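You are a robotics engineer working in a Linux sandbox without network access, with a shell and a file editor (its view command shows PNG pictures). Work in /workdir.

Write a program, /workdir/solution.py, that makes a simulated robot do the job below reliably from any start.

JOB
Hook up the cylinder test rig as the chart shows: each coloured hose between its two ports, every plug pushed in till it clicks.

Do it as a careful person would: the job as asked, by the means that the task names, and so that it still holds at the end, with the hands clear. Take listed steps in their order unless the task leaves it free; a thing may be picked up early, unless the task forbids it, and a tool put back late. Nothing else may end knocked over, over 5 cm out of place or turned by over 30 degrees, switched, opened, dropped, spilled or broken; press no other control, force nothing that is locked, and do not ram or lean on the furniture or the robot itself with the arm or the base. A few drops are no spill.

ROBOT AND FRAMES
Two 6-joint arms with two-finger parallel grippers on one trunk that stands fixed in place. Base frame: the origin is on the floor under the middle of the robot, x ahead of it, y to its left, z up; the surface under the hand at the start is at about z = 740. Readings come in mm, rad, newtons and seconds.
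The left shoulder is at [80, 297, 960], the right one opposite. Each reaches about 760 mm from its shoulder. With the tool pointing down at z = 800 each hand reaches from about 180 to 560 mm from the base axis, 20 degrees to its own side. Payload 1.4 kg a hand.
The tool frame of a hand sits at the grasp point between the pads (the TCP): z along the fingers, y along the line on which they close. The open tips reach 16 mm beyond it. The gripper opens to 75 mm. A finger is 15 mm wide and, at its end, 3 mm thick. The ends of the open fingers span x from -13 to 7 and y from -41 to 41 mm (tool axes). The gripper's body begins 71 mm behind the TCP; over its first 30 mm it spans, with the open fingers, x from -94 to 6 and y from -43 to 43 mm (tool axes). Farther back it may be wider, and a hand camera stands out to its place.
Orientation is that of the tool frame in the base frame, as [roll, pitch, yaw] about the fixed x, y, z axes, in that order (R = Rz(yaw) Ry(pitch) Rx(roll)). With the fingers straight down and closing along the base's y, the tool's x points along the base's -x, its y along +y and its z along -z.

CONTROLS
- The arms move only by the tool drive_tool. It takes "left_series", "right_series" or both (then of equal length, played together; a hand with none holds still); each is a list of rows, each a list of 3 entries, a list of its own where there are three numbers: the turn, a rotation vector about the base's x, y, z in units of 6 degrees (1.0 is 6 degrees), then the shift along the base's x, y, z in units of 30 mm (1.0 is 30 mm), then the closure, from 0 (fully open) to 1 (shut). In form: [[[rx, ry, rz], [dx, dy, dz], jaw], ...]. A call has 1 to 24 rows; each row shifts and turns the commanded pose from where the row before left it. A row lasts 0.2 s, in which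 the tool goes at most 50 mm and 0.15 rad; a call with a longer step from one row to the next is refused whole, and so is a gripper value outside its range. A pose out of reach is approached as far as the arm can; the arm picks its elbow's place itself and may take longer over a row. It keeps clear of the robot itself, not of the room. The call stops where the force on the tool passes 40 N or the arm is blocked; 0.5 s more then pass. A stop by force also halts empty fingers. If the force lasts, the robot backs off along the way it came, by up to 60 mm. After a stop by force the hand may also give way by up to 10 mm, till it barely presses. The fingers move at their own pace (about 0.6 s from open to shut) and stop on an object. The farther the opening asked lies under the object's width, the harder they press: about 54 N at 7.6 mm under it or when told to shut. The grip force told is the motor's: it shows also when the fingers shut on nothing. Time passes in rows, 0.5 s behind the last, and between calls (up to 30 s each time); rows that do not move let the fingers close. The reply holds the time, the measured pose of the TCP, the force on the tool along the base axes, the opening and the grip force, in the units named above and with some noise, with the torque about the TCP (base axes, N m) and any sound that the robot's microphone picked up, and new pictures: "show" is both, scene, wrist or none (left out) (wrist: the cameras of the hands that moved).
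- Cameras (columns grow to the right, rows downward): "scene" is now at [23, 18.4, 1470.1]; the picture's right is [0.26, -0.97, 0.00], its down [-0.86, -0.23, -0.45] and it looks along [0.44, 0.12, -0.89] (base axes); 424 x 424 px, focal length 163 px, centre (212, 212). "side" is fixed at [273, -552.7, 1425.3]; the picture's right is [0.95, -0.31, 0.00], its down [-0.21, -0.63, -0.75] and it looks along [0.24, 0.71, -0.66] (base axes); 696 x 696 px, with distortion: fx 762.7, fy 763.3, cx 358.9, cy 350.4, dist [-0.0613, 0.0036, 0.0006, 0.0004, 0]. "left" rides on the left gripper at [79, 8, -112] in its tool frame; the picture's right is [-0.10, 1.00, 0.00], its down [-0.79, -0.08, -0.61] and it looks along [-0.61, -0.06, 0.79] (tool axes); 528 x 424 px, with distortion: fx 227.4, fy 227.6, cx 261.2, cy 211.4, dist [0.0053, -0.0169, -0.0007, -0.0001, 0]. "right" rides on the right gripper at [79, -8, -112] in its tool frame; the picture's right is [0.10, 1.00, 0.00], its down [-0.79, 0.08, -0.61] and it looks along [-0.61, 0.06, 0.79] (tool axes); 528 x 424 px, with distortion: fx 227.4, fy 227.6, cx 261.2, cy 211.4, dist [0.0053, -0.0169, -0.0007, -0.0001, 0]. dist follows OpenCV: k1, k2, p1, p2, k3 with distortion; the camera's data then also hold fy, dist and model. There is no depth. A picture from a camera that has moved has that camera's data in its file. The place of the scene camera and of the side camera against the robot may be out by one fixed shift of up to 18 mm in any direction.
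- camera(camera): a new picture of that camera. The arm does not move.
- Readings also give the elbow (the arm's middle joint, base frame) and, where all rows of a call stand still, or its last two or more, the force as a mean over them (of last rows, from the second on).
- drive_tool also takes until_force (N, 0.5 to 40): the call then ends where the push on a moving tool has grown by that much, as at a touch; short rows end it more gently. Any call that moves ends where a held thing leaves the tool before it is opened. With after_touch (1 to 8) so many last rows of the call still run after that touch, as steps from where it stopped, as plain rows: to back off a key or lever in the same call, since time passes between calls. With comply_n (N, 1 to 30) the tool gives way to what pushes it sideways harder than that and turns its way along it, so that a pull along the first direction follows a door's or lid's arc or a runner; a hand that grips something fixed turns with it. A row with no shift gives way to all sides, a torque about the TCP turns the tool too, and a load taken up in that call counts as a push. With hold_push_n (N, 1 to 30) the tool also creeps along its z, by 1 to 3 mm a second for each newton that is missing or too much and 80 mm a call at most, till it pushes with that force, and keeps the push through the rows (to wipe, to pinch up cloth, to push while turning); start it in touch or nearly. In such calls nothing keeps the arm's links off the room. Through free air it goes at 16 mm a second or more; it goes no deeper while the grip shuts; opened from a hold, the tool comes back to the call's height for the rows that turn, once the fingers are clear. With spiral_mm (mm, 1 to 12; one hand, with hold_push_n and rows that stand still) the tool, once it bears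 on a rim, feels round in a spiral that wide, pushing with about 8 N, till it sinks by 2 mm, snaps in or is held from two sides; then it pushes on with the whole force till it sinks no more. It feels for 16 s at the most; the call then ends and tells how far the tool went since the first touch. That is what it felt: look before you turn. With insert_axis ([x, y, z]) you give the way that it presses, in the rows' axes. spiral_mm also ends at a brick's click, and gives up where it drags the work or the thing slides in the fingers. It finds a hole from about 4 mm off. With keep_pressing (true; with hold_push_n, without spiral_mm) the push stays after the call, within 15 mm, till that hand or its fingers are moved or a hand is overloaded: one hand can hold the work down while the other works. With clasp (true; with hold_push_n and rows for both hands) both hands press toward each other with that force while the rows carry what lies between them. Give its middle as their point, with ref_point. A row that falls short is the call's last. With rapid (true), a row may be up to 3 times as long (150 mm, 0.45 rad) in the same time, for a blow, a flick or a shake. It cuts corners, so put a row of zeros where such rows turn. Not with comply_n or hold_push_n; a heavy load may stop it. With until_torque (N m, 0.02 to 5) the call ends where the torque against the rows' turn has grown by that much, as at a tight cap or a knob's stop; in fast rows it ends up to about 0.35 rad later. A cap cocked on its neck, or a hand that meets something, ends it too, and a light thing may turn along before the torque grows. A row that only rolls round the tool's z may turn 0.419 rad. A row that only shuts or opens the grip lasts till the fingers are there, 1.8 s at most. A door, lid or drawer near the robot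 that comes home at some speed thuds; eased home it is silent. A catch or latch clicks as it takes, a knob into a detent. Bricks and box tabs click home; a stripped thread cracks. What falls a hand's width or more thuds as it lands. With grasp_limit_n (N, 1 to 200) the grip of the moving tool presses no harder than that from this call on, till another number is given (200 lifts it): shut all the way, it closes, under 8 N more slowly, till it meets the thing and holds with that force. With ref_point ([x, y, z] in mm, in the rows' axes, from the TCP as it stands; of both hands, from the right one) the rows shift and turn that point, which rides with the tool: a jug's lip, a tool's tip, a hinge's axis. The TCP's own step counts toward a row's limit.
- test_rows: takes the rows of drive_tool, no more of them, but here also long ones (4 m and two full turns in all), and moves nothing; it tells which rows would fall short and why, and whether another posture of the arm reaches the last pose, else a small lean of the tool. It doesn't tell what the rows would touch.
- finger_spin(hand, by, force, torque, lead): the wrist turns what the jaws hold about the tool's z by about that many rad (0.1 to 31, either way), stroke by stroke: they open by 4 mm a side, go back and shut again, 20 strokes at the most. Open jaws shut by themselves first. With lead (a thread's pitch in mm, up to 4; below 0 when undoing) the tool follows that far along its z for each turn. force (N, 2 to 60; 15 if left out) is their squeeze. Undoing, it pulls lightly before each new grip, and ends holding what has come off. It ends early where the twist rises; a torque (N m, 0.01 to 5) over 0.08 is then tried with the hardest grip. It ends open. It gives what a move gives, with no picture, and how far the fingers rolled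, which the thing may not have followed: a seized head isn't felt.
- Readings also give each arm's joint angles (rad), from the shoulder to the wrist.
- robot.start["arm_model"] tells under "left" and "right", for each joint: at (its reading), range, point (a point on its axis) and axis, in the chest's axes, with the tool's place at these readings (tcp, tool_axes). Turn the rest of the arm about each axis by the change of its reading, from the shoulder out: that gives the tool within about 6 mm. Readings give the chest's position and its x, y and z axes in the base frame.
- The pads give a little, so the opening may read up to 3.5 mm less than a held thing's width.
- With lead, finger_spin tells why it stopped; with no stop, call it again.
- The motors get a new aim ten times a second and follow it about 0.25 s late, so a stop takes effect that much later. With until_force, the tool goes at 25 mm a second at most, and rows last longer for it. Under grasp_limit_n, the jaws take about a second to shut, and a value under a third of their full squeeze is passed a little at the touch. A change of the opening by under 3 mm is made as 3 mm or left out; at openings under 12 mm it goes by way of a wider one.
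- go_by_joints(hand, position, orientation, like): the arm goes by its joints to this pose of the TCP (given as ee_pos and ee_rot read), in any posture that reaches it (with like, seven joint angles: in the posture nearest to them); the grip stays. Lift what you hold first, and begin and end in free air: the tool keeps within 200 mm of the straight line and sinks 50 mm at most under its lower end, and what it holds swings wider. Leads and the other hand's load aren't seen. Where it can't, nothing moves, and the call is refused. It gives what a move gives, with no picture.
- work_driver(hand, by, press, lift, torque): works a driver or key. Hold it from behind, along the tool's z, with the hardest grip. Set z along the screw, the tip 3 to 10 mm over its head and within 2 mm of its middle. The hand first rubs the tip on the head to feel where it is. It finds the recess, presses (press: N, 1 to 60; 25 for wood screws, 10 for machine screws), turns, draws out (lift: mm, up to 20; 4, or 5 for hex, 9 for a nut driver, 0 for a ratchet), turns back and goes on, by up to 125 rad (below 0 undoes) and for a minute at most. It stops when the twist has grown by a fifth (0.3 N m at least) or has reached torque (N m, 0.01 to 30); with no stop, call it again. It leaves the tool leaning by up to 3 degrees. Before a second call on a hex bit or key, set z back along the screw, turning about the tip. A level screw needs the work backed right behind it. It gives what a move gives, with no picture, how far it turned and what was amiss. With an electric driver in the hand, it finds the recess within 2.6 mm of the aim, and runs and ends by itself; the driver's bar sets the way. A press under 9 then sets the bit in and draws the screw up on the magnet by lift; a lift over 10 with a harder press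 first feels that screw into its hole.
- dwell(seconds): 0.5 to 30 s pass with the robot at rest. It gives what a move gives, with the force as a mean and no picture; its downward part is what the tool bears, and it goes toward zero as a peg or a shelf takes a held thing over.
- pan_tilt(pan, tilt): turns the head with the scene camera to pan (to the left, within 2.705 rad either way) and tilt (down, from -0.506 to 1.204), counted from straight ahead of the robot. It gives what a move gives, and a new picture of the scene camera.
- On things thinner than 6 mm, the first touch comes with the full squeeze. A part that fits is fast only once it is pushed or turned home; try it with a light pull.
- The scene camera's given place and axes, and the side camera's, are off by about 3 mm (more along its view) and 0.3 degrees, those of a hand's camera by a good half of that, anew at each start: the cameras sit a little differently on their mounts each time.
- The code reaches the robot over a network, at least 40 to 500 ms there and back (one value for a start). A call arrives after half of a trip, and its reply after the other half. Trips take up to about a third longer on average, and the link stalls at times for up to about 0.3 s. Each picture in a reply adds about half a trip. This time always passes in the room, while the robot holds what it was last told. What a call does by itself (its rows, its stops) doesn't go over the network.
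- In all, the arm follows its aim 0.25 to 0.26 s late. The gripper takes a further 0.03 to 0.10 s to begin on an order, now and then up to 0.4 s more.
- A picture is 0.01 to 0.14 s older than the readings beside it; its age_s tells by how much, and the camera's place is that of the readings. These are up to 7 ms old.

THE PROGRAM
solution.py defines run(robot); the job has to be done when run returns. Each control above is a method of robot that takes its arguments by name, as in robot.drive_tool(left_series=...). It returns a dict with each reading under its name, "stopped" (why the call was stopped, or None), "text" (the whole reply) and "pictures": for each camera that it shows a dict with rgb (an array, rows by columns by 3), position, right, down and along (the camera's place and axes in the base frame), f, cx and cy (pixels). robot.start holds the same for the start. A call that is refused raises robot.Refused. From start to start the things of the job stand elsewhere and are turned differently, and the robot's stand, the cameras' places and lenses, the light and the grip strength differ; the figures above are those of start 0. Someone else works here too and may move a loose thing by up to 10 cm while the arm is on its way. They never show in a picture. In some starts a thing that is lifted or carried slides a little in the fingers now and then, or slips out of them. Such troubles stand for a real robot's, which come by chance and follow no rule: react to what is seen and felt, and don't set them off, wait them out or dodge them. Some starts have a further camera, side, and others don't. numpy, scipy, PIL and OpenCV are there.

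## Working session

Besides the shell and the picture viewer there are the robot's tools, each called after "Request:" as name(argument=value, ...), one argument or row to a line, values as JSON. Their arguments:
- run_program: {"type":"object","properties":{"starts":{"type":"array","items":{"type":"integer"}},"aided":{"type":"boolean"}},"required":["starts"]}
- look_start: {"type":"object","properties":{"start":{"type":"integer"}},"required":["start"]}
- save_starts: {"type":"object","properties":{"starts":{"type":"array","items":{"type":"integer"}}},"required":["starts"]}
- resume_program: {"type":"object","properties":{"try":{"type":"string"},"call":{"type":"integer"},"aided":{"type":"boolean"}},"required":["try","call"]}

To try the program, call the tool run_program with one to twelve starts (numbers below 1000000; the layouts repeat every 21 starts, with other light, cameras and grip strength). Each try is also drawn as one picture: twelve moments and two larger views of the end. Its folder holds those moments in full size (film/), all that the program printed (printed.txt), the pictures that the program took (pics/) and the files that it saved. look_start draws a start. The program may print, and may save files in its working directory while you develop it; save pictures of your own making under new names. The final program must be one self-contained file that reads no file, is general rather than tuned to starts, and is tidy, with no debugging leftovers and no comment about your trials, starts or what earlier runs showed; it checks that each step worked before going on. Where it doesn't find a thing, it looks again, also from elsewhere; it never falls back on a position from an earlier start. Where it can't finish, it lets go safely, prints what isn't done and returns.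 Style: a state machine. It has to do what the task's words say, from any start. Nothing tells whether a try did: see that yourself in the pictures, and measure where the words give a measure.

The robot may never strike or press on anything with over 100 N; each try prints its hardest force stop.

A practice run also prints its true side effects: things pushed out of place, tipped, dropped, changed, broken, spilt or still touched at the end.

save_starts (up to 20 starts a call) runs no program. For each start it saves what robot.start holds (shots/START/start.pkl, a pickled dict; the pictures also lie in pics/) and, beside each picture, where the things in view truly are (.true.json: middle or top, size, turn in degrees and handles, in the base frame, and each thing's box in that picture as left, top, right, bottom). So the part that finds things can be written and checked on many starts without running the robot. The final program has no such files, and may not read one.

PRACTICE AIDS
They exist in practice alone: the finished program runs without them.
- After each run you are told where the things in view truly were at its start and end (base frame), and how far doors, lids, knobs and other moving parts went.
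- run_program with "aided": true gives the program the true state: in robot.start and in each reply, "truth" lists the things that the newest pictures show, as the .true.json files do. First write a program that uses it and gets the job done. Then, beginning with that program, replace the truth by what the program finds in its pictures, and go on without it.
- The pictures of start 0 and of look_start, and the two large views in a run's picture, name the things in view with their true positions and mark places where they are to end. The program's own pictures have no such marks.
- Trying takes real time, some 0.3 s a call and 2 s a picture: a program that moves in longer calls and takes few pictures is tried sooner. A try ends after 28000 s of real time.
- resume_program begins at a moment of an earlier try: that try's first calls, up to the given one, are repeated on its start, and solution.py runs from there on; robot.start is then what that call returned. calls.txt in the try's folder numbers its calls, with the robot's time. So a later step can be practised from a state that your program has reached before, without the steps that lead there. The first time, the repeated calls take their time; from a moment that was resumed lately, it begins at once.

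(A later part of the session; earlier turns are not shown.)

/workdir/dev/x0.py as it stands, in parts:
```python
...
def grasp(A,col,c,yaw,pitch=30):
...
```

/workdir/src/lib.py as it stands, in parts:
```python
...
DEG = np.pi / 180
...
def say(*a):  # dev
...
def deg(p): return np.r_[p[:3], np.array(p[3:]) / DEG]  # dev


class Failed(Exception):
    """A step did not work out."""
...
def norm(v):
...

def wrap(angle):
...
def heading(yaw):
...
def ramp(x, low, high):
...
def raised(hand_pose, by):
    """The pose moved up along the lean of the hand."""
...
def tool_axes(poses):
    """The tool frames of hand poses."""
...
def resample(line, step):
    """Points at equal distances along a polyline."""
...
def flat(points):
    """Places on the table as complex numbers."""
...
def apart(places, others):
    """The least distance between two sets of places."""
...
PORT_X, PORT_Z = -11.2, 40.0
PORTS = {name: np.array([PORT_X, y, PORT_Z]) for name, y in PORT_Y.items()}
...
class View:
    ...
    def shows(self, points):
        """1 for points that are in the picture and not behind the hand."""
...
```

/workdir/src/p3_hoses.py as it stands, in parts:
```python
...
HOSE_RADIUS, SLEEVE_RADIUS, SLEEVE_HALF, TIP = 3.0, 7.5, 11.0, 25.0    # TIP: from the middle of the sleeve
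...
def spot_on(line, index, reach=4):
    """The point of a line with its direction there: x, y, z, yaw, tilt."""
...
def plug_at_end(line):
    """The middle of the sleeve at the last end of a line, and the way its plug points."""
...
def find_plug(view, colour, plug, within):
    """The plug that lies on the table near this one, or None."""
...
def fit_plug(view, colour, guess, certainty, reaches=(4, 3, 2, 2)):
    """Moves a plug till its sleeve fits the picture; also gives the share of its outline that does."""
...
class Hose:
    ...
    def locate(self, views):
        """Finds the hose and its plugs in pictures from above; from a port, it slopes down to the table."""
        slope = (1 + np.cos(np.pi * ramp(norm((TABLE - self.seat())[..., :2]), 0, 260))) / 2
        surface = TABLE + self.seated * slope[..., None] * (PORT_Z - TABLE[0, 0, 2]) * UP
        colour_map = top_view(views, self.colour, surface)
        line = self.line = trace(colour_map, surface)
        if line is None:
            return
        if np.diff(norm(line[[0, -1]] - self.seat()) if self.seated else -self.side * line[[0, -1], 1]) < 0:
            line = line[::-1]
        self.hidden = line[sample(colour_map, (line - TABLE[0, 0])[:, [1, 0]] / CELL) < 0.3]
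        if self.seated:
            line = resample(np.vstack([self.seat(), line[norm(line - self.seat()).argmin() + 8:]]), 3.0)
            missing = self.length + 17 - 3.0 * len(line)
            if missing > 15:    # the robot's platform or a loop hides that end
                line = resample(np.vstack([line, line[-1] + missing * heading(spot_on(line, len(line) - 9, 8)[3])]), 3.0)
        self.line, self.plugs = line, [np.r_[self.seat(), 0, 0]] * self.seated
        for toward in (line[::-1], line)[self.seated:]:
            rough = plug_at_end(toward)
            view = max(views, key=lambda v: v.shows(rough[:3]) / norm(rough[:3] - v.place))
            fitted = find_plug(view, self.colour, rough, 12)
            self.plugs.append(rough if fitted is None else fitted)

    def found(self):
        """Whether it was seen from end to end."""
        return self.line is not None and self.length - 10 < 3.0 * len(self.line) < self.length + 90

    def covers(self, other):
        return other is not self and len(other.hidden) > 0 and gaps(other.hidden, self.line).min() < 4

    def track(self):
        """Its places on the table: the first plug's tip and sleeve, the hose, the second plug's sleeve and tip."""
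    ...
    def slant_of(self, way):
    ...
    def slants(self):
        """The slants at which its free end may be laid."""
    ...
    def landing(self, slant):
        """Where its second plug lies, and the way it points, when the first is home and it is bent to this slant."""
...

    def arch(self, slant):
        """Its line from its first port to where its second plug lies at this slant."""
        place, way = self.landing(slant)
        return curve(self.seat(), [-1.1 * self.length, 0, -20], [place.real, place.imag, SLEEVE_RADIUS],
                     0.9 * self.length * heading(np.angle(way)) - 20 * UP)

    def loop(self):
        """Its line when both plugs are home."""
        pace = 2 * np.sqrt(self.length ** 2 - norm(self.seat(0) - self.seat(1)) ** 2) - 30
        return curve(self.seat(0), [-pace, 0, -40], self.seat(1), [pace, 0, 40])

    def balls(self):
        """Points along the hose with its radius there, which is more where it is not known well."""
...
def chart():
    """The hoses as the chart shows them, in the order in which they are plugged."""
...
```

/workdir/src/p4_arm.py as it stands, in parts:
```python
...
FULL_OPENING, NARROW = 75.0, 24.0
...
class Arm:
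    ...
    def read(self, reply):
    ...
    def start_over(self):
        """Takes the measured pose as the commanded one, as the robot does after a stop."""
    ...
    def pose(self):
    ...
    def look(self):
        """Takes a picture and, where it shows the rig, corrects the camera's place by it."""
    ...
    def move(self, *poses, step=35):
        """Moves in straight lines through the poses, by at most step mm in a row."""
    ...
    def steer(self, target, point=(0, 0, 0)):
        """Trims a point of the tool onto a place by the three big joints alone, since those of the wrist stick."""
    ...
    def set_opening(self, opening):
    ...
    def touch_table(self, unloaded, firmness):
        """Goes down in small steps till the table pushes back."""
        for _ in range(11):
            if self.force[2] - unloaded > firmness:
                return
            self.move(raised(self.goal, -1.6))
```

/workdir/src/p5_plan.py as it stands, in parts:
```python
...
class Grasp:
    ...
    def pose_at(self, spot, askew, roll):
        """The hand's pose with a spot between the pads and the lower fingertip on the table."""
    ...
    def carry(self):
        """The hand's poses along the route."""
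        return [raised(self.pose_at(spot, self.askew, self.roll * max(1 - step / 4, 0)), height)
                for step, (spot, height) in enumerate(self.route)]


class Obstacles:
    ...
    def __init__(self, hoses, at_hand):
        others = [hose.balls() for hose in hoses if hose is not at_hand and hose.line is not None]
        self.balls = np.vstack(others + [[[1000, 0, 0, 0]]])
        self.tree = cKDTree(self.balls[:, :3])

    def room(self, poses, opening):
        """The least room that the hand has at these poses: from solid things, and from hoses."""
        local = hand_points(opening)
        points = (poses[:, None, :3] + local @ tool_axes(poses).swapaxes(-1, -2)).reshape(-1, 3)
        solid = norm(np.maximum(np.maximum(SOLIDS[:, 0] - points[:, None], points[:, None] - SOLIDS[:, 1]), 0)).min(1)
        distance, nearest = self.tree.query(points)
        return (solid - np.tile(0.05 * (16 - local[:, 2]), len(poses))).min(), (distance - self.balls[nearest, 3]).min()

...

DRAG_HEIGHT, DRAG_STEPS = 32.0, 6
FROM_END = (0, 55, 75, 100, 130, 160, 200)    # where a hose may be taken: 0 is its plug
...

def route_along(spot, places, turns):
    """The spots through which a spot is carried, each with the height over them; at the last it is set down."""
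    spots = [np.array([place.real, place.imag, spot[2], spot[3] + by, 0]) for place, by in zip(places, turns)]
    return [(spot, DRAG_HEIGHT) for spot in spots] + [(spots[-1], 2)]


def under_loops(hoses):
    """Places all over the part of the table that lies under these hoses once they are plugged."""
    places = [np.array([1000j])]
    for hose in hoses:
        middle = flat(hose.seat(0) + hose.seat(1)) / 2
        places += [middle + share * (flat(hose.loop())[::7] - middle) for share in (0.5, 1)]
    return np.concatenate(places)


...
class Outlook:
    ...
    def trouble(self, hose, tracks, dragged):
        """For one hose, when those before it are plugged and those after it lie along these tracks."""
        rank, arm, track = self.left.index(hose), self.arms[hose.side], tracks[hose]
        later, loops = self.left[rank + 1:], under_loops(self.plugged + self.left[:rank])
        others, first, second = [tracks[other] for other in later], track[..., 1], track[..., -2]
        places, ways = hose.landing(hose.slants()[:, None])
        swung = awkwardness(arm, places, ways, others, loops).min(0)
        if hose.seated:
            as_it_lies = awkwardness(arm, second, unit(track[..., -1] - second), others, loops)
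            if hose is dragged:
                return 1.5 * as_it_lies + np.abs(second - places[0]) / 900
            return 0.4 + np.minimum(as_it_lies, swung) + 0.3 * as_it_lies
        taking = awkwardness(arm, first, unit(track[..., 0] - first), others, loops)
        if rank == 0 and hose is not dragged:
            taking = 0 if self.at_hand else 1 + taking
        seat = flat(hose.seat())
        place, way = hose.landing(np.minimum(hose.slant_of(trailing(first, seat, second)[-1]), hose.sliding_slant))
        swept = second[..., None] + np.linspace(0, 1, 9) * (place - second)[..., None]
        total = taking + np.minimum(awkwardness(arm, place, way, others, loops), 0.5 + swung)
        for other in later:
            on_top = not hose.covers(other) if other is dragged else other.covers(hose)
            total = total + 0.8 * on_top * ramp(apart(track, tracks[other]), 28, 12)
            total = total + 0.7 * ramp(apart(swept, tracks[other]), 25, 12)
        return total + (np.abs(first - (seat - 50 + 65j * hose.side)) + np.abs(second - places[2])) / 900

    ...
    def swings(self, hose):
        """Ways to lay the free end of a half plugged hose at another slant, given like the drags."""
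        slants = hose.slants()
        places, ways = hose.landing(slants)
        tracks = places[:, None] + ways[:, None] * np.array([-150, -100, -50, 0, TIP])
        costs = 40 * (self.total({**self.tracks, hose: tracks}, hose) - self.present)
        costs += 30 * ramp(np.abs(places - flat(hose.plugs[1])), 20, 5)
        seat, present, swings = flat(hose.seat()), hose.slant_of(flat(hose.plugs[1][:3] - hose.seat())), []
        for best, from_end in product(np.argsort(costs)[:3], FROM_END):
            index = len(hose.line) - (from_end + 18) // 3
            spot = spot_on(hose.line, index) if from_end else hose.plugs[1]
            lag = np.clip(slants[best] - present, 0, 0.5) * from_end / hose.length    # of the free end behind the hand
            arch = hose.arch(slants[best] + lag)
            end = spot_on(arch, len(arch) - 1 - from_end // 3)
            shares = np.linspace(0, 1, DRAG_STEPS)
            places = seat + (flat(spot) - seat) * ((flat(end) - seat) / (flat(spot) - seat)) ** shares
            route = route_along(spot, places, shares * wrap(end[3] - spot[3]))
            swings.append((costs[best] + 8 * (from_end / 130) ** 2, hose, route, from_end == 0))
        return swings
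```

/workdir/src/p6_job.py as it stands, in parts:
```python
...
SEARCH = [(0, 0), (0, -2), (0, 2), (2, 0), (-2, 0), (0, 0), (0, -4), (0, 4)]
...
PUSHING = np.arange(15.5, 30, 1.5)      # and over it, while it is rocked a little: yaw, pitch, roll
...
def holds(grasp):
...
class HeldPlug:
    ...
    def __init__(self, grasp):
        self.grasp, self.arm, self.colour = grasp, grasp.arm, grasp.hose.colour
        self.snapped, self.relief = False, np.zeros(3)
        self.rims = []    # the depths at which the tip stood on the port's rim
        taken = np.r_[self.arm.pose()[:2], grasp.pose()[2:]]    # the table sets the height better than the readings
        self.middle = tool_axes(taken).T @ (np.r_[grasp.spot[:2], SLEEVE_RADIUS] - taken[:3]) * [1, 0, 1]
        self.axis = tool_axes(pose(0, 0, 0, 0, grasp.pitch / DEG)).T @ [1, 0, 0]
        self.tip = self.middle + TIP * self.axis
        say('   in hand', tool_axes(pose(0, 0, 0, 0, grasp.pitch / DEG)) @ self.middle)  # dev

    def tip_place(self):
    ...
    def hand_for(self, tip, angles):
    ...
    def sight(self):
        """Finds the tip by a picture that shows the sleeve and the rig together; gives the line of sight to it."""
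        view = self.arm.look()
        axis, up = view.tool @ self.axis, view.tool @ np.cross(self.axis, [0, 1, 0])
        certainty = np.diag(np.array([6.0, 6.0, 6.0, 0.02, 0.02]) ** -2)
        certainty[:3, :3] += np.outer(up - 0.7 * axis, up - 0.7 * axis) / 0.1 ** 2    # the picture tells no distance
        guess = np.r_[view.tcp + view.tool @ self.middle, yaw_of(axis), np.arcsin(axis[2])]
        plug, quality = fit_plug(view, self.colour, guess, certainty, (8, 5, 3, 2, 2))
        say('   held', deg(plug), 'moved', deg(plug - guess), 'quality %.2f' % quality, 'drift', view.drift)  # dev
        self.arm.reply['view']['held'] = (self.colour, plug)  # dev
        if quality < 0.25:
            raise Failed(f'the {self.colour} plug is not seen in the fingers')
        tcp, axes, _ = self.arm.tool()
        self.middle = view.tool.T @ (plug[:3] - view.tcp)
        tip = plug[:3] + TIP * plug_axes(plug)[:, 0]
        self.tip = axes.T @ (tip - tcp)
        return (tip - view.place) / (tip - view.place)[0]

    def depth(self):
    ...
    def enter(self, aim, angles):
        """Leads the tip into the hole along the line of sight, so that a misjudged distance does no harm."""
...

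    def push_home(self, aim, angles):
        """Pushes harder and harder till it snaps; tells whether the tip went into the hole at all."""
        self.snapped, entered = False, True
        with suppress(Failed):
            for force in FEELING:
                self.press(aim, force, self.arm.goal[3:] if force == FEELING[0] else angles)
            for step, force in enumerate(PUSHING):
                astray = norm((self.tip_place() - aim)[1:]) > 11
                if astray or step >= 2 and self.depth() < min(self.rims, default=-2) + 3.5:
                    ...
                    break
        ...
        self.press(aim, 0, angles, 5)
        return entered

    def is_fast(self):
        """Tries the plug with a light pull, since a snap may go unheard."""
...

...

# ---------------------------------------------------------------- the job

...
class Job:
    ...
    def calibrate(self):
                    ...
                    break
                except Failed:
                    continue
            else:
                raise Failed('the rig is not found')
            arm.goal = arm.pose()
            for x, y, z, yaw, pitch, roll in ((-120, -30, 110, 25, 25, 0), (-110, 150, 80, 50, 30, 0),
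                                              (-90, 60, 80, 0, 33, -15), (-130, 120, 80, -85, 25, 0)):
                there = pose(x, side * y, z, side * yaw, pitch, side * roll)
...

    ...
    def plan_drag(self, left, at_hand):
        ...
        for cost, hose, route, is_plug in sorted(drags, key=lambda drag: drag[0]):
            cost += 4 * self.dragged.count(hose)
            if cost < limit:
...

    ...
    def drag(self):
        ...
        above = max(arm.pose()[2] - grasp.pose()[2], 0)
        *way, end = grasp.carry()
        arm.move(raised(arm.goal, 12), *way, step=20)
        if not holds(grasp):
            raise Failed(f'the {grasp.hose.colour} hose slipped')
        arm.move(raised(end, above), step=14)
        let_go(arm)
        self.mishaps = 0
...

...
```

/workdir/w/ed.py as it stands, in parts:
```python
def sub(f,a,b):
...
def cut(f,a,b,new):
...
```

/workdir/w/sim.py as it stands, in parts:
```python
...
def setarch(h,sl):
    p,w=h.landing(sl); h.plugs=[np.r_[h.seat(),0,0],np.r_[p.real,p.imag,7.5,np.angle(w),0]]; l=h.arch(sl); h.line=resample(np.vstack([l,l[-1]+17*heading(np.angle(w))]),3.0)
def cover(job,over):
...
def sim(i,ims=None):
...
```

```bash
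cd /workdir/w; for s in 41 23 28 30 35 40; do echo; echo $s; ./br.sh 024_start$s; done
```

```text
41

c27 g0 sl59 d359 | move green [-206 32 90] [[-199 -145 90]] cost -142 |r yaw90 r0
c45 g0 sl40 d198 | plug green [-216 -302 -97] cost 4 |r yaw-98 r-7
c86 g1 sl52 d269 | plug green [-189 82 100] cost 10 |r yaw101 r21
c126 y0 sl86 d278 | move yellow [-47 -2 99] [[-127 55 66]] cost -98 |l yaw-80 r0
c146 y0 sl60 d246 | move yellow [-132 1 83] [[-181 15 70]] cost -111 |l yaw-97 r0
c163 y0 sl50 d266 | move yellow [-175 -9 78] [[-163 55 75]] cost -89 |l yaw-101 r0
c183 y0 sl41 d211 | plug yellow [-71 275 67] cost 0 |l yaw67 r0
c219 y1 sl43 d275 | plug yellow [-223 -59 -107] cost 10 |l yaw-107 r-21
c260 b0 sl79 d444 | plug blue [-189 -219 -99] cost 18 |r yaw-84 r-7
c295 b1 sl70 d371 | move red [-222 223 90] [[-73 275 66]] cost -9 |l yaw-90 r-7
c314 b1 sl70 d372 | move red [-206 -1 -119] [[-145 -25 -107]] cost 5 |l yaw-120 r0
c334 b1 sl70 d372 | move blue [-169 28 75] [[-206 8 95]] cost -5 |l yaw-104 r0
c353 b1 sl59 d385 | plug blue [-219 102 97] cost 6 |r yaw98 r7
c393 r0 sl67 d317 | plug red [-70 267 77] cost 4 |l yaw77 r-7
c430 r1 sl28 d289 | move red [-180 209 -141] [[-163 175 -123]] cost -4 |l yaw-142 r0
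c450 r1 sl36 d284 | plug red [-252 96 -122] cost 21 |l yaw-122 r-21

23

c27 g0 sl42 d235 | plug green [-162 -275 -83] cost 0 |r yaw-84 r0
c64 g1 sl33 d292 | plug green [-267 28 128] cost 0 |r yaw128 r0
c99 y0 sl88 d218 | move red [-74 156 116] [[-163 175 84]] cost -27 |l yaw-63 r0
c119 y0 sl86 d213 | plug yellow [-48 222 91] cost 4 |l yaw91 r-7 !! no room to take the yellow hose
c126 y0 sl86 d222 | move yellow [-38 3 90] [[-181 35 52]] cost -21 |l yaw-90 r7
c151 y0 sl40 d258 | plug yellow [-40 210 50] cost 0 |l yaw50 r0
c191 y1 sl30 d289 | plug yellow [-271 -18 -129] cost 0 |l yaw-130 r0
c229 b0 sl78 d430 | plug blue [-22 -236 -74] cost 32 |r yaw-75 r21 SHORT !! the right arm was held up
c251 b0 sl78 d426 | plug blue [-24 -236 -78] cost 16 |r yaw-78 r21
c328 b1 sl76 d372 | move blue [-142 -19 74] [[-215 -61 109]] cost -2 |r yaw74 r-14
c351 b1 sl49 d402 | plug blue [-285 75 109] cost 0 |r yaw110 r0
c389 r0 sl58 d283 | plug red [-198 335 97] cost 0 |l yaw97 r0
c435 r1 sl29 d289 | plug red [-274 121 -130] cost 0 |l yaw-130 r0

28

c27 g0 sl58 d348 | move green [-256 -135 -99] [[-73 -185 -67]] cost -87 |r yaw81 r0 SHORT !! the right arm was held up
c44 g0 sl58 d348 | move green [-256 -134 -99] [[-91 -225 -71]] cost -87 |r yaw80 r0
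c64 g0 sl50 d253 | plug green [-89 -224 -72] cost 0 |r yaw-72 r0
c104 g1 sl32 d290 | plug green [-266 27 126] cost 4 |r yaw126 r7
c145 y0 sl70 d360 | plug yellow [-62 86 73] cost 14 |l yaw66 r-7
c186 y1 sl62 d251 | move yellow [-141 29 -91] [[-167 44 -126]] cost -31 |l yaw-91 r0
c207 y1 sl44 d273 | plug yellow [-217 -62 -106] cost 15 |l yaw-106 r-14
c248 b0 sl81 d376 | move blue [-256 -188 80] [[-91 -245 106]] cost -84 |r yaw80 r0
c267 b0 sl78 d373 | plug blue [-81 -295 -75] cost 0 |r yaw-75 r0
c309 b1 sl75 d364 | move blue [-151 6 85] [[-213 -26 102]] cost -16 |r yaw86 r0
c330 b1 sl58 d375 | plug blue [-219 90 90] cost 0 |r yaw90 r0
c368 r0 sl91 d366 | move red [-20 140 -101] [[-73 275 -92]] cost -51 |l yaw-101 r20 !! missed the red hose
c383 r0 sl91 d366 | move red [-19 146 -102] [[-55 275 -96]] cost -80 |l yaw77 r-20
c409 r0 sl87 d246 | plug red [-48 323 90] cost 1 |l yaw90 r0
c452 r1 sl29 d291 | plug red [-275 120 -131] cost 5 |l yaw-131 r0

30

c27 g0 sl52 d378 | move red [-179 193 94] [[-163 295 89]] cost -23 |l yaw-86 r0
c49 g0 sl52 d378 | plug green [-220 -134 -84] cost 22 |r yaw-69 r-14
c85 g1 sl30 d294 | plug green [-277 18 132] cost 0 |r yaw133 r0
c124 y0 sl73 d227 | plug yellow [-64 215 86] cost 0 |l yaw87 r0
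c164 y1 sl59 d259 | move blue [-44 -172 98] [[-73 -185 93]] cost -9 |r yaw98 r0
c186 y1 sl59 d259 | move yellow [-144 26 -99] [[-174 54 -133]] cost -5 |l yaw-100 r0
c203 y1 sl32 d288 | plug yellow [-265 -25 -126] cost 0 |l yaw-126 r0
c241 b0 sl71 d401 | move blue [-149 151 105] [[-235 115 117]] cost -31 |l yaw-74 r-20
c261 b0 sl55 d413 | plug blue [-88 -287 -76] cost 0 |r yaw-76 r0
c302 b1 sl54 d396 | plug blue [-256 90 103] cost 0 |r yaw104 r0
c343 r0 sl64 d310 | plug red [-164 292 91] cost 0 |l yaw92 r0
c386 r1 sl31 d290 | plug red [-271 114 -129] cost 0 |l yaw-129 r0

35

c27 g0 sl50 d378 | plug green [-163 -128 -67] cost 15 |r yaw-53 r0 !! no room to take the green hose
c34 g0 sl50 d378 | plug green [-162 -128 -69] cost 16 |r yaw-55 r-7 !! no room to take the green hose
c41 g0 sl49 d378 | move green [-162 -127 -69] [[-73 -185 -59]] cost -106 |l yaw-69 r0
c59 g0 sl45 d294 | plug green [-72 -178 -55] cost 0 |r yaw-55 r0
c95 g1 sl34 d285 | plug green [-259 29 125] cost 2 |r yaw125 r0
c136 y0 sl92 d177 | move yellow [-34 60 108] [[-163 -5 75]] cost -47 |l yaw-72 r20
c160 y0 sl92 d184 | move yellow [-42 55 109] [[-181 35 70]] cost -37 |l yaw-70 r7
c182 y0 sl48 d275 | plug yellow [-126 221 74] cost 0 |l yaw74 r0
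c222 y1 sl28 d286 | plug yellow [-274 -7 -133] cost 5 |l yaw-133 r0
c260 b0 sl67 d328 | move red [-162 5 85] [[-109 15 97]] cost -39 |l yaw-95 r0
c279 b0 sl76 d323 | move blue [-99 -4 -80] [[-217 55 -66]] cost -99 |r yaw100 r0
c300 b0 sl59 d431 | plug blue [-57 -249 -56] cost 7 |r yaw-56 r14
c339 b1 sl55 d382 | plug blue [-240 85 95] cost 0 |r yaw95 r0
c385 r0 sl69 d327 | plug red [-150 260 95] cost 9 |l yaw95 r-14
c426 r1 sl26 d290 | move red [-187 213 -142] [[-162 174 -122]] cost -25 |l yaw38 r0
c445 r1 sl35 d286 | plug red [-255 97 -121] cost 0 |l yaw-122 r0

40

c27 g0 sl38 d244 | move red [-160 146 94] [[-109 315 86]] cost -30 |l yaw-85 r0
c48 g0 sl38 d244 | move blue [-70 254 94] [[-235 315 112]] cost -15 |l yaw-86 r0
c70 g0 sl38 d244 | plug green [-148 -277 -76] cost 0 |r yaw-77 r0
c110 g1 sl28 d292 | plug green [-280 9 133] cost 6 |r yaw133 r7
c150 y0 sl85 d309 | plug yellow [-53 136 82] cost 15 |l yaw68 r0
c187 y1 sl27 d287 | plug yellow [-278 -2 -134] cost 5 |l yaw-134 r0
c224 b0 sl68 d581 | move blue [-30 -73 -61] [[-73 -285 -75]] cost -53 |r yaw-61 r7 !! something lies in the way of taking the blue plug
c235 b0 sl68 d581 | plug blue [-18 -87 -52] cost 33 |r yaw-53 r21 !! the blue hose is not where it was
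c242 b0 sl68 d581 | move blue [-54 -21 114] [[-91 -225 99]] cost -59 |r yaw114 r0 SHORT !! the right arm was held up
c263 b0 sl66 d553 | plug blue [-29 -106 -65] cost 9 |r yaw-65 r0
c303 b1 sl65 d394 | move blue [-191 127 99] [[-227 95 90]] cost -22 |l yaw-81 r0
c323 b1 sl58 d392 | plug blue [-227 106 114] cost 0 |r yaw114 r0
c364 r0 sl68 d273 | plug red [-110 316 86] cost 0 |l yaw86 r0
c401 r1 sl33 d289 | plug red [-263 104 -125] cost 0 |l yaw-125 r0
```

```bash
cd /workdir/w; cat sv.py; python3 sv.py 024_start25 2 14 4 1
```

```text
# sv.py run [first last cols k]: top views of the surveys
from s1 import *
run=sys.argv[1]; arms,V=load(run+'*'); ims=[]; idx=[i for i,v in enumerate(V) if 'survey' in v.reply]
a,b=(int(sys.argv[2]),int(sys.argv[3])) if len(sys.argv)>3 else (0,99); cols=int(sys.argv[4]) if len(sys.argv)>4 else 4; k=float(sys.argv[5]) if len(sys.argv)>5 else 0.9
for n,i in list(enumerate(idx))[a:b]:
    im=0; tot=1e-9
    for v in V[i-1:i+1]:
        w=v.shows(TABLE)*(300/norm(TABLE-v.place))**12; im=im+w[...,None]*sample(v.rgb,v.pixels(TABLE)); tot=tot+w
    im=cv2.resize(np.clip((im/tot[...,None])[...,::-1],0,255).astype(np.uint8),None,fx=k,fy=k,interpolation=cv2.INTER_CUBIC)
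    px=lambda p:(((p[...,:2]-TABLE[0,0,:2])/CELL+.5)*k)[...,::-1].astype(np.int32)
    for c,s,l,pl in V[i].reply['survey']:
        if l is not None:
            for p in l[::6]: im[tuple(np.clip(px(p)[::-1],0,np.array(im.shape[:2])-1))]=255
            if s<2:
                for p in pl[s:]: cv2.circle(im,tuple(map(int,px(p[:3]))),int(8*k),BGR[c],1)
    im=im[::-1,::-1].copy(); cv2.putText(im,'%d c%d'%(n,V[i].reply['n']),(3,im.shape[0]-4),0,.45,(255,255,255)); ims.append(im)
print(len(idx)); grid(ims,cols)
57
```

View /workdir/w/v.png

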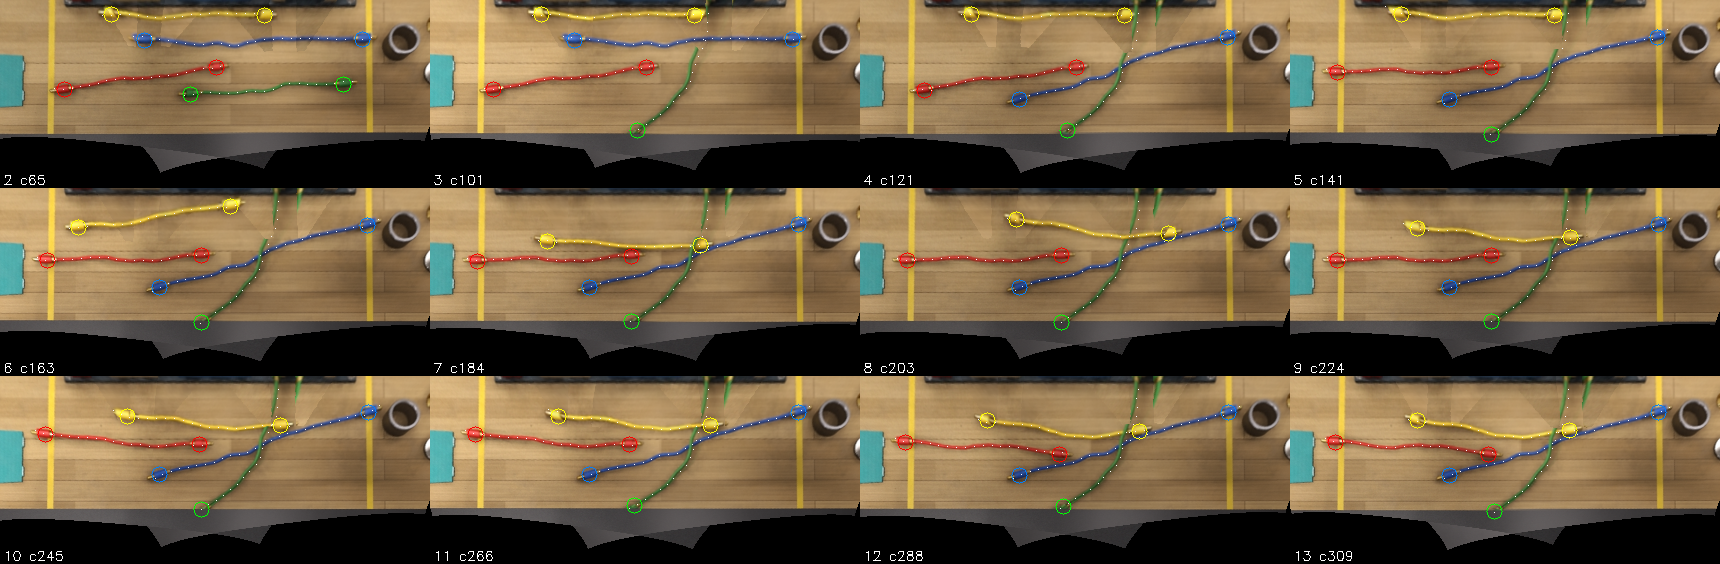

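```bash
cd /workdir/runs; for s in 28 23 40 29 25; do echo == $s; grep -B4 -A3 -m1 "SHORT" 024_start$s/out.txt | sed -E 's/ +/ /g; s/\[ /[/g' | cut -c1-190; done; echo; grep -B3 -A1 "no room" 024_start35/out.txt 024_start23/out.txt | sed -E 's/ +/ /g; s/\[ /[/g' | cut -c20-190;  grep -B6  "in the way" 024_start40/out.txt | sed -E 's/ +/ /g; s/\[ /[/g' | cut -c1-190
```

```text
== 28
right move [-260. -146.4 19.2 80.8 30. 0. ] err [0.8 1. 1.2 -0.5 -0.3 -0.1] F [-0.5 0.1 1.9] w 27.6
right move [-260. -146.4 17.6 80.8 30. 0. ] err [0.7 0.6 1.7 -0.5 -0.3 -0.1] F [0. 0.5 1.3] w 27.6
right move [-260. -146.4 16. 80.8 30. 0. ] err [0.8 0.3 1.5 -0.6 -0.3 -0.1] F [-0.1 -0.2 1.3] w 27.6
right move [-260. -146.4 14.4 80.8 30. 0. ] err [0.1 0.5 2.7 -0.5 -0. 0.4] F [-3.1 -6.1 19.1] w 27.6
 SHORT stopped in row 1 (right hand): the force on the tool passed its limit at 40 N (the readings are from after the stop); the commanded pose is now the measured one []
FAILED the right arm was held up
STATE recover call 38 cpu 8 t 93 18:09:41
right move [-260. -145.1 165. 80.2 30.3 0. ] err [1.4 -0.1 -1.4 -0. 0.3 0.1] F [0.4 -0.8 -1.4] w 24.3
== 23
right move [-28. -224.8 15.2 -77.7 33. 21. ] err [-0.8 -0.9 0.2 -0.6 -0.7 -0.6] F [-5.9 -0.8 4.2] w 21.4
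right move [-27.4 -224.7 13.7 -77.7 33. 21. ] err [-1.2 -1.4 1.2 -0.6 -0.3 -0.9] F [-5.5 -0.7 8.9] w 21.4
 grip 13.3 dz -4.0 F [-2.9 0.7 5.8]
 in hand [10.4 0. -11.3]
 SHORT stopped in row 8 (right hand): the held thing left the tool; the commanded pose is now the measured one []
FAILED the right arm was held up
STATE recover call 245 cpu 27 t 536 18:20:14
right move [-100. -235.5 165. -72.4 31.5 0. ] err [0.7 -2.4 0.6 -0.2 0.6 0.6] F [-2.9 -0.9 0.4] w 23.9
== 40
right move [-54.6 -25.6 14.1 114.4 17. 0. ] err [1.5 0.5 -0.6 0.1 0.1 0.2] F [-1.5 0.1 1.8] w 20.9
right move [-54.6 -25.6 12.5 114.4 17. 0. ] err [1.5 0.2 0.1 0.1 0.1 0.2] F [-3.8 -1.1 5.7] w 20.9
right move [-54.6 -25.6 10.9 114.4 17. 0. ] err [1.7 -0. 1.3 0. 0.1 0.4] F [-3.2 -0.1 9.4] w 20.9
 grip 4.7 dz -2.5 F [-3.9 -1. 9.1]
 SHORT stopped in row 15 (right hand): the force on the tool passed its limit at 47 N (the readings are from after the stop); the commanded pose is now the measured one []
FAILED the right arm was held up
STATE recover call 256 cpu 35 t 536 18:20:57
right move [-100. -65.2 165. 109.8 31.5 0. ] err [0.3 -12.3 -5.8 -1.2 -3.6 1.5] F [-1.3 0. -1.2] w 23.6
== 29
left move [-109. 23.9 17.6 -72.1 30. 0. ] err [0.4 0.8 0.1 1.2 -0.5 0.5] F [-0.4 -1.2 2.1] w 28.0
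left move [-109. 23.9 16. -72.1 30. 0. ] err [-0.6 1.1 -0.2 1.1 -0.5 0.2] F [-3.2 3.2 8.3] w 28.0
 grip 13.6 dz 1.0 F [-3.8 2.5 7. ]
left move [-199.1 26.5 46.8 -89.3 30. 0. ] err [0.7 3.5 -3.1 1.3 -1. -0.2] F [1.7 -0.9 -0.6] w 13.3
 SHORT stopped in row 4 (left hand): the force on the tool passed its limit at 40 N (the readings are from after the stop); the commanded pose is now the measured one []
FAILED the left arm was held up
STATE recover call 175 cpu 34 t 369 18:15:40
left move [-200.2 32.1 165. -88. 28.7 0. ] err [-0. -2.4 -1.2 -0.4 0.3 0.4] F [1.2 0. -1.6] w 24.5
== 25
left move [-77. 327.2 16. 73.9 30. 0. ] err [0.6 -1. -0.6 -1.1 -1. 0.4] F [-0.8 1.3 2.2] w 28.5
left move [-77. 327.2 14.4 73.9 30. 0. ] err [1. -0.6 0. -1. -1. 0.3] F [0.7 -0.3 0.9] w 28.5
left move [-77. 327.2 12.8 73.9 30. 0. ] err [0.8 -1. 0.6 -1. -1. 0.4] F [-0.8 -0.6 5.3] w 28.5
 grip 13.5 dz -1.1 F [-0.7 -0.5 6.2]
 SHORT stopped in row 9 (left hand): the held thing left the tool; the commanded pose is now the measured one []
FAILED the left arm was held up
STATE recover call 472 cpu 101 t 878 18:26:21
left move [-108.9 322.3 165. 78.8 28.9 0. ] err [2.3 0.1 -2.7 0.2 0.2 -0.2] F [0.2 -0.2 -1.7] w 24.0

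- view #12 right ports 2 edges 99 innov [3. 0. 1.2] [0.5 -0. -0.3]
- plug green [-162. -129.7 6.6 -70.8 -0.6] score 1.17 quality 0.54
- found [1. -1.4 -1. -3.1 0.1] drift [2. 0.3 0.2]
:FAILED no room to take the green hose
-STATE recover call 30 cpu 8 t 74 18:10:34

- view #15 right ports 2 edges 86 innov [2.4 0.5 1.5] [0.4 0.1 -0.3]
- plug green [-162.5 -129.9 7. -71.6 -0.2] score 1.17 quality 0.62
- found [-0.3 -1.8 -0.6 -1.8 -1. ] drift [1.4 0.5 0.4]
:FAILED no room to take the green hose
-STATE recover call 37 cpu 13 t 96 18:11:02

- view #23 left ports 2 edges 60 innov [2.3 -0.4 0.8] [-0.5 0.3 0.4]
- plug yellow [-47.6 222.3 6.4 93.6 -1. ] score 1.24 quality 0.56
- found [1. -0.2 -1.1 2.3 -0.4] drift [0.2 -0.4 -0.4]
:FAILED no room to take the yellow hose
-STATE recover call 122 cpu 16 t 279 18:15:05
 plug blue [-33.3 -66.3 7. -61. 0.2] score 1.05 quality 0.32
 found [-3.2 6.9 -0.3 0.2 0.2] drift [1. -0.5 -0.3]
right move [-40.3 -62.3 36.1 -61. 30. 7. ] err [-3. -4.4 2. -0.8 0.9 -0.9] F [-2.9 -3.7 4.9] w 21.4
 steer [-2.9 -4. 1.3] was [-3. -4.4 2. ] F [-3.4 -3. 6.1]
right move [-38.8 -61.5 22.2 -61. 30. 7. ] err [-3.6 -10.3 4. -0.5 2.9 -2.3] F [-3. -4.1 10. ] w 21.1
 steer [-3. -10.5 2.6] was [-3.6 -10.3 4. ] F [-6.8 -8.8 18.4]
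FAILED something lies in the way of taking the blue plug
```

```bash
cd /workdir/w; python3 - <<'E'
from ed import *
# --- hoses
cut('p3_hoses.py','''        if self.seated:
            line = resample(np.vstack([self.seat(), line[norm''','''    def found(self):''','''        if self.seated:
            line = resample(np.vstack([self.seat(), line[norm(line - self.seat()).argmin() + 8:]]), 3.0)

        def fitted_at_end(toward):
            rough = plug_at_end(toward)
            return find_plug(max(views, key=lambda v: v.shows(rough[:3]) / norm(rough[:3] - v.place)), self.colour, rough, 12)

        plugs = [np.r_[self.seat(), 0, 0] if self.seated else fitted_at_end(line[::-1]), fitted_at_end(line)]
        missing = self.length + 17 * (2 - self.seated) - 3.0 * len(line)
        if missing > 15 * (2 - self.seated):    # the robot's platform or a loop hides one end
            end = 1 if self.seated else min((0, 1), key=lambda k: (plugs[k] is not None, line[-k, 0]))
            toward = line[::2 * end - 1]
            beyond = toward[-1] + missing * heading(spot_on(toward, len(toward) - 9, 8)[3])
            line, plugs[end] = resample(np.vstack([toward, beyond]), 3.0)[::2 * end - 1], None
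        self.line = line
        self.plugs = [plug_at_end(line[::2 * end - 1]) if plug is None else plug for end, plug in enumerate(plugs)]

''')
cut('p3_hoses.py','    def arch(self, slant):','    def loop(self):','''    def arch(self, slant):
        """Its line from its first port to its second plug at this slant: a beam that is bent at its end."""
        run = np.arange(0, self.length, 3.0)
        bend = 1.6 * slant * (1 - ramp(run, self.length, 20) ** 2)
        line = self.seat() - 3.0 * np.cumsum(heading(self.side * bend), 0)
        line[:, 2] = HOSE_RADIUS + (PORT_Z - HOSE_RADIUS) * (1 + np.cos(np.pi * ramp(run, 0, 220))) / 2
        return line

''')
sub('p3_hoses.py','''        """Whether it was seen from end to end."""
        return self.line is not None and self.length - 10 < 3.0 * len(self.line) < self.length + 90''','''        return self.line is not None and 3.0 * len(self.line) < self.length + 90''')
# --- arm
sub('p4_arm.py','''            if self.force[2] - unloaded > firmness:
                return
            self.move(raised(self.goal, -1.6))
''','''            if self.force[2] - unloaded > firmness:
                break
            self.move(raised(self.goal, -1.6))
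        if self.force[2] - unloaded > firmness + 9:
            self.move(raised(self.goal, 1.2))
''')
# --- plan
sub('p5_plan.py','''        self.tree = cKDTree(self.balls[:, :3])
''','''        self.tree = cKDTree(self.balls[:, :3])
        self.loops = cKDTree(np.vstack([hose.line for hose in hoses if hose.seated == 2] + [[1000, 0, 0]]))
''')
sub('p5_plan.py','''        """The least room that the hand has at these poses: from solid things, and from hoses."""''','''        """The least room that the hand has at these poses: from things that are fixed, and from all hoses."""''')
sub('p5_plan.py','''        return (solid - np.tile(0.05 * (16 - local[:, 2]), len(poses))).min(), (distance - self.balls[nearest, 3]).min()''','''        solid = np.minimum(solid - np.tile(0.05 * (16 - local[:, 2]), len(poses)), self.loops.query(points)[0] - 5)
        return solid.min(), (distance - self.balls[nearest, 3]).min()''')
sub('p5_plan.py','DRAG_HEIGHT, DRAG_STEPS = 32.0, 6','DRAG_HEIGHT, DRAG_STEPS = 32.0, 8')
sub('p5_plan.py','max(1 - step / 4, 0)','max(1 - step / 5, 0)')
cut('p5_plan.py','def route_along','def under_loops','''def route_along(spot, places, turns, turn_back=0.0):
    """The spots through which a spot is carried, each with the height over them; at the last it is set down."""
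    spots = [np.array([place.real, place.imag, spot[2], spot[3] + by, 0]) for place, by in zip(places, turns)]
    return [(spot, DRAG_HEIGHT) for spot in spots] + [(spots[-1], 5), (spots[-1] - [0, 0, 0, turn_back, 0], 4)]


''')
sub('p5_plan.py','''            return 0.4 + np.minimum(as_it_lies, swung) + 0.3 * as_it_lies
''','''            crossed = sum(ramp(apart(track[14:24], other), 35, 10) for other in others)
            return 0.7 + np.minimum(as_it_lies, swung) + 0.3 * as_it_lies + 0.4 * crossed
''')
cut('p5_plan.py','''        seat, present, swings = flat''',None,'''        seat, present, swings = flat(hose.seat()), hose.slant_of(flat(hose.plugs[1][:3] - hose.seat())), []
        for best, from_end in product(np.argsort(costs)[:3], FROM_END):
            spot = spot_on(hose.line, len(hose.line) - (from_end + 18) // 3) if from_end else hose.plugs[1]
            arch = hose.arch(slants[best])
            end = spot_on(arch, len(arch) - 1 - from_end // 3)

            # Bent further, the free end lags behind: the hand turns too far, and back once the end lies on the table.
            extra = hose.side * min(from_end / 4.5, 32) * DEG * (slants[best] > present)
            shares = np.linspace(0, 1, DRAG_STEPS)
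            places = seat + (flat(spot) - seat) * ((flat(end) - seat) / (flat(spot) - seat)) ** shares
            route = route_along(spot, places, shares * (wrap(end[3] - spot[3]) + extra), extra)
            swings.append((costs[best] + 5 * (from_end / 130) ** 2, hose, route, from_end == 0))
        return swings
''')
# --- job
sub('p6_job.py','''        taken = np.r_[self.arm.pose()[:2], grasp.pose()[2:]]    # the table sets the height better than the readings
        self.middle = tool_axes(taken).T @ (np.r_[grasp.spot[:2], SLEEVE_RADIUS] - taken[:3]) * [1, 0, 1]
        self.axis = tool_axes(pose(0, 0, 0, 0, grasp.pitch / DEG)).T @ [1, 0, 0]
''','''        taken = np.r_[self.arm.pose()[:2], grasp.pose()[2:]]    # the table sets the height better than the readings
        self.middle = tool_axes(taken).T @ (np.r_[grasp.spot[:2], SLEEVE_RADIUS] - taken[:3]) * [1, 0, 1]
        self.axis, _, self.up = tool_axes(pose(0, 0, 0, 0, grasp.pitch / DEG))
''')
sub('p6_job.py','''view.tool @ np.cross(self.axis, [0, 1, 0])''','''view.tool @ self.up''')
sub('p6_job.py','''    def push_home(self, aim, angles):
        """Pushes harder and harder till it snaps; tells whether the tip went into the hole at all."""
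        self.snapped, entered = False, True
''','''    def push_home(self, aim, angles, forces):
        """Pushes harder and harder till it snaps; tells whether the tip went into the hole at all."""
        entered = True
''')
sub('p6_job.py','enumerate(PUSHING)','enumerate(forces)')
sub('p6_job.py','''        return entered
''','''        return entered or self.snapped
''')
cut('p6_job.py','    def is_fast(self):','# ---------------------------------------------------------------- the job','''    def gap(self, port):
        """How far the sleeve stands off the nut of its port, by a picture; endless if it is not seen there."""
        view, seat = self.arm.look(), PORTS[port] - [SLEEVE_HALF, 0, 0]
        certainty = np.diag(np.array([6.0, 0.8, 0.4, 0.02, 0.02]) ** -2)
        fits = [fit_plug(view, self.colour, np.r_[seat - [off, 0, 0], 0, 0], certainty) for off in (0, 5, 10)]
        plug, quality = max(fits, key=lambda fit: fit[1])
        say('   gap', port, '%.1f' % (seat - plug[:3])[0], plug[1:3] - seat[1:], 'q %.2f' % quality, 'all', np.array([[seat[0] - p[0], 10 * q] for p, q in fits]).ravel(), 'drift', view.drift, 'depth %.1f' % self.depth(), self.snapped)  # dev
        self.arm.reply['view']['held'] = (self.colour, plug)  # dev
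        return seat[0] - plug[0] if quality > 0.22 else np.inf

    def take_again(self, port, gap, angles):
        """Grips afresh a plug that sticks in its port, which lines it up; gives the place of its tip."""
        arm, tip = self.arm, PORTS[port] + [TIP - SLEEVE_HALF - gap, 0, 0]
        arm.set_opening(NARROW)
        self.middle = (16 * np.sin(self.grasp.pitch) + 5.5) * self.axis - 5 * self.up
        self.tip = self.middle + TIP * self.axis
        arm.move(self.hand_for(tip, angles), step=6)
        arm.steer(tip, self.tip)
        arm.set_opening(0)
        arm.start_over()
        say('   regrip', arm.width, self.tip_place() - tip, 'F', arm.force)  # dev
        return self.tip_place()

    def latch(self, port, angles):
        """Tells whether a plug that went into its port is home; one that sticks before the latch is pushed again."""
        for pushes_left in (2, 1, 0):
            gap = self.gap(port)
            if self.snapped or gap < 3:    # a snap may go unheard
                return True
            if gap > 10 or not pushes_left:
                return False
            with suppress(Failed):
                self.push_home(self.take_again(port, gap, angles), angles, PUSHING + 3)

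    def plug_into(self, port, angles):
        entries = 0
        for y, z in SEARCH:
            say('   try', port, y, z)  # dev
            aim = PORTS[port] + [0, y, z]
            self.enter(aim, angles)
            if self.push_home(aim, angles, PUSHING) or not holds(self.grasp):
                if self.latch(port, angles):
                    return
                entries += 1
            if entries == 3 or not holds(self.grasp):
                break
        raise Failed(f'the {self.colour} plug does not go into port {port}')


''')
sub('p6_job.py','''        *way, end = grasp.carry()
        arm.move(raised(arm.goal, 12), *way, step=20)
''','''        way = [raised(hand_pose, above) for hand_pose in grasp.carry()]
        arm.move(raised(arm.goal, 12), *way[:DRAG_STEPS], step=20)
''')
sub('p6_job.py','''        arm.move(raised(end, above), step=14)
''','''        arm.move(*way[DRAG_STEPS:], step=12)
''')
sub('p6_job.py','''        except Failed:
            arm.move(*way[::-1], step=15)
            raise
''','''        except Failed:
            if not hose.seated:    # the free end has slid outward, and must not be pushed off the table
                spot = np.r_[PORTS[port] + [-48, 72 * hose.side, 0], hose.side * hose.slant, 0]
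                way = [raised(grasp.pose_at(spot, 0, 0), height) for height in (7, 45)] + [before]
            arm.move(*way[::-1], step=15)
            raise
''')
sub('p6_job.py','cost += 4 * self.dragged.count(hose)','cost += 5 * self.dragged.count(hose)')
s=open('/workdir/w/sim.py').read().replace("l=h.arch(sl); h.line","l=h.arch(sl)[:-3]; h.line").replace("l[-1]+17*","l[-1]+26*")
open('/workdir/w/sim.py','w').write(s)
E
../src/build.py; python3 - <<'E'
from off import *
for h in chart()[::2]:
  for sl in (33,47,60,70):
    a=h.arch(sl*DEG); print(h.colour,sl,np.round(h.landing(sl*DEG)[0]),a[-1],deg(spot_on(a,len(a)-1)),deg(spot_on(a,len(a)-1-130//3)))
print(tool_axes(pose(0,0,0,0,33)), tool_axes(pose(0,0,0,0,33)).T@[1,0,0], np.cross(tool_axes(pose(0,0,0,0,33)).T@[1,0,0],[0,1,0]))
E
(OMP_NUM_THREADS=1 timeout 550 python3 sim.py > sim0.txt 2>&1 &) ; S=-10 OMP_NUM_THREADS=1 timeout 560 python3 sim.py 4 8 20 2 7 13 14 19 > sim1.txt 2>&1; sleep 200; tail -25 sim0.txt; tail -25 sim1.txt
```

```text
green 33 (-268+31j) [-269.6   31.9    3. ] [-266.    27.2    3.   127.2    0. ] [-185.4  -65.5    6.5  137.9    0. ]
green 47 (-215+78j) [-213.1   77.2    3. ] [-211.5   71.4    3.   104.8    0. ] [-169.2  -43.6    6.5  120.     0. ]
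green 60 (-157+105j) [-151.7  101.     3. ] [-152.3   95.1    3.    84.1    0. ] [-150.4  -27.3    6.5  103.5    0. ]
green 70 (-110+114j) [-102.5  106.4    3. ] [-104.7  100.8    3.    68.1    0. ] [-134.2  -17.7    6.5   90.7    0. ]
blue 33 (-373-0j) [-371.1    3.5    3. ] [-367.5   -1.3    3.   127.2    0. ] [-290.   -96.8    3.   132.4    0. ]
blue 47 (-297+67j) [-289.3   69.1    3. ] [-287.8   63.3    3.   104.8    0. ] [-251.   -53.9    3.   112.2    0. ]
blue 60 (-215+105j) [-200.5  103.7    3. ] [-201.1   97.7    3.    84.     0. ] [-206.8  -25.     3.    93.4    0. ]
blue 70 (-148+117j) [-129.3  111.4    3. ] [-131.5  105.9    3.    68.     0. ] [-169.7  -10.8    3.    78.9    0. ]
[[-0.8 -0.   0.5]
 [-0.   1.   0. ]
 [-0.5  0.  -0.8]] [-0.8  0.   0.5] [-0.5  0.  -0.8]
0 (490, 96) 3  g1/52 y1/0 G1 G2 Y1 Y2 b2/157_r B1 B2 R1 R2r-7 15s
1 (540, 46) 5  g2/0 r1/73 y2/97 b1/0 G1 G2 Y1 Y2 B1 bS/129 B2 R1 R2 23s
2 (540, -4) 3  G1 G2 r2/127 Y1r-7:14 Y2 b1/73r-7 b2/157 B1 B2 R1 R2 15s
3 (490, -104) 5  G1 G2 y1/73 y1/0 y1/152 Y1 Y2 B1r-7:12 bS/129 B2 r1/52 R1 R2 25s
4 (440, 46) 6  r2/97r-7 b1/52 G1:15 gS/126 G2r7 b2/52 Y1r-21:33 yS/72r-20 Y2r-7 B1 B2r-7:10 R1 rS/192 R2r-7:14 23s
5 (540, -54) 5  g2/52 y2/97r-7 G1 G2 y1/0 Y1 Y2 b2/0_r r1/0 B1 B2 R1 R2 22s
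6 (490, -4) 5  g1/52 G1 G2 Y1 Y2 b2/73 b2/52 b2/73 B1r7:27 bS/99 B2 R1 R2 29s
7 (490, -4) 4  g1/0 G1 G2 y2/52 Y1r-14 Y2 B1r-7:11 bS/99 B2 r1/0r20 R1 R2 20s
8 (440, 46) 20  g2/154r-20 r2/97_gr-7 G1 gS/126 G2r7 Y1r-21:10 yS/126 Y2r-7 b2/73 b2/127 r1/0_b b2/73 b2/127 b2/73 b2/127 b2/73 b2/127:11 b2/73 FAIL b2/52 r1/0_b b2/73 r1/0_b FAIL b2/127 b2/73 111s
9 (540, -4) 2  r2/52 G1r-7:18 G2 Y1 Y2 B1r14:15 bS/129 B2 R1 R2 14s
10 (540, -104) 3  b2/73 y2/0 G1:15 G2 Y1r-7:11 Y2 b2/0 B1 B2 R1 R2 19s
11 (490, -4) 7  g1/0 r1/73 g2/0 G1 G2 Y1 Y2 b2/52 b2/52 B1r21:43 bS/129 B2 r1/52 R1 R2 34s
12 (490, -4) 4  r2/97_g b1/0 y2/0 G1 G2 Y1 Y2 b2/0 B1 B2 R1 R2 20s
13 (490, 46) 5  g1/0 b1/0 r2/0 G1 G2 y2/0 Y1r-7 Y2 B1 bS/99 B2 R1 R2 22s
14 (490, 96) 2  r1/52 G1:15 G2 Y1 Y2 B1r21:18 bS/129 B2 R1 R2r-7 17s
15 (540, -104) 3  y2/52 G1 G2 Y1:15 Y2 b2/0 r1/0_b B1 B2 R1 R2 16s
16 (540, -54) 3  g1/0 G1 G2 y2/97 Y1 Y2 b2/0_r B1 B2 R1 R2 17s
4 (440, 46) 7  r2/97r-7 b1/52 G1:15 gS/153 G2r7 b2/52 Y1r-21:33 yS/191r14 Y2r-7 B1 bS/74r-20 B2 R1 rS/191 R2r-7:14 25s
8 (440, 46) 20  g2/154r-20 r2/97_gr-7 G1 gS/153 G2r7 Y1r-21:10 yS/124r-14 Y2r-7 b2/73 b2/127 r1/0_b b2/73 b2/127 b2/73 b2/127 b2/73 b2/127:11 b2/73 FAIL b2/127 b2/73 r1/0_b:14 r1/0_b FAIL b2/127 b2/73 110s
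20 (440, -54) 9  g2/97 r1/52r-7 G1 gS/191 G2r7 y1/154 Y1 b1/0 yS/191r20 Y2r-7 b2/157 B1 bS/54r14 B2 R1 rS/191 R2r-7:14 33s
2 (540, -4) 3  G1 G2 r2/127 Y1r-7:14 Y2 b1/73r-7 b2/157 B1 B2 R1 R2 15s
7 (490, -4) 3  g1/0 G1 G2r7 y2/52 Y1r-14 Y2r-7 B1r-7:11 B2 r1/0r20 R1 R2r-14:9 17s
13 (490, 46) 4  g1/0 b1/0 r2/0 G1 G2r7 y2/0 Y1r-7 Y2r-7 B1 B2 R1 R2r-21:18 21s
14 (490, 96) 2  r1/52 G1:15 G2r7 Y1 Y2r-14:9 B1r21:18 B2 R1 rS/153 R2 15s
19 (490, -54) 3  r1/0 G1 G2r7 y1/127r7 y2/52 Y1 Y2r-7 B1r21:31 B2 R1 R2r-7 22s
51
```

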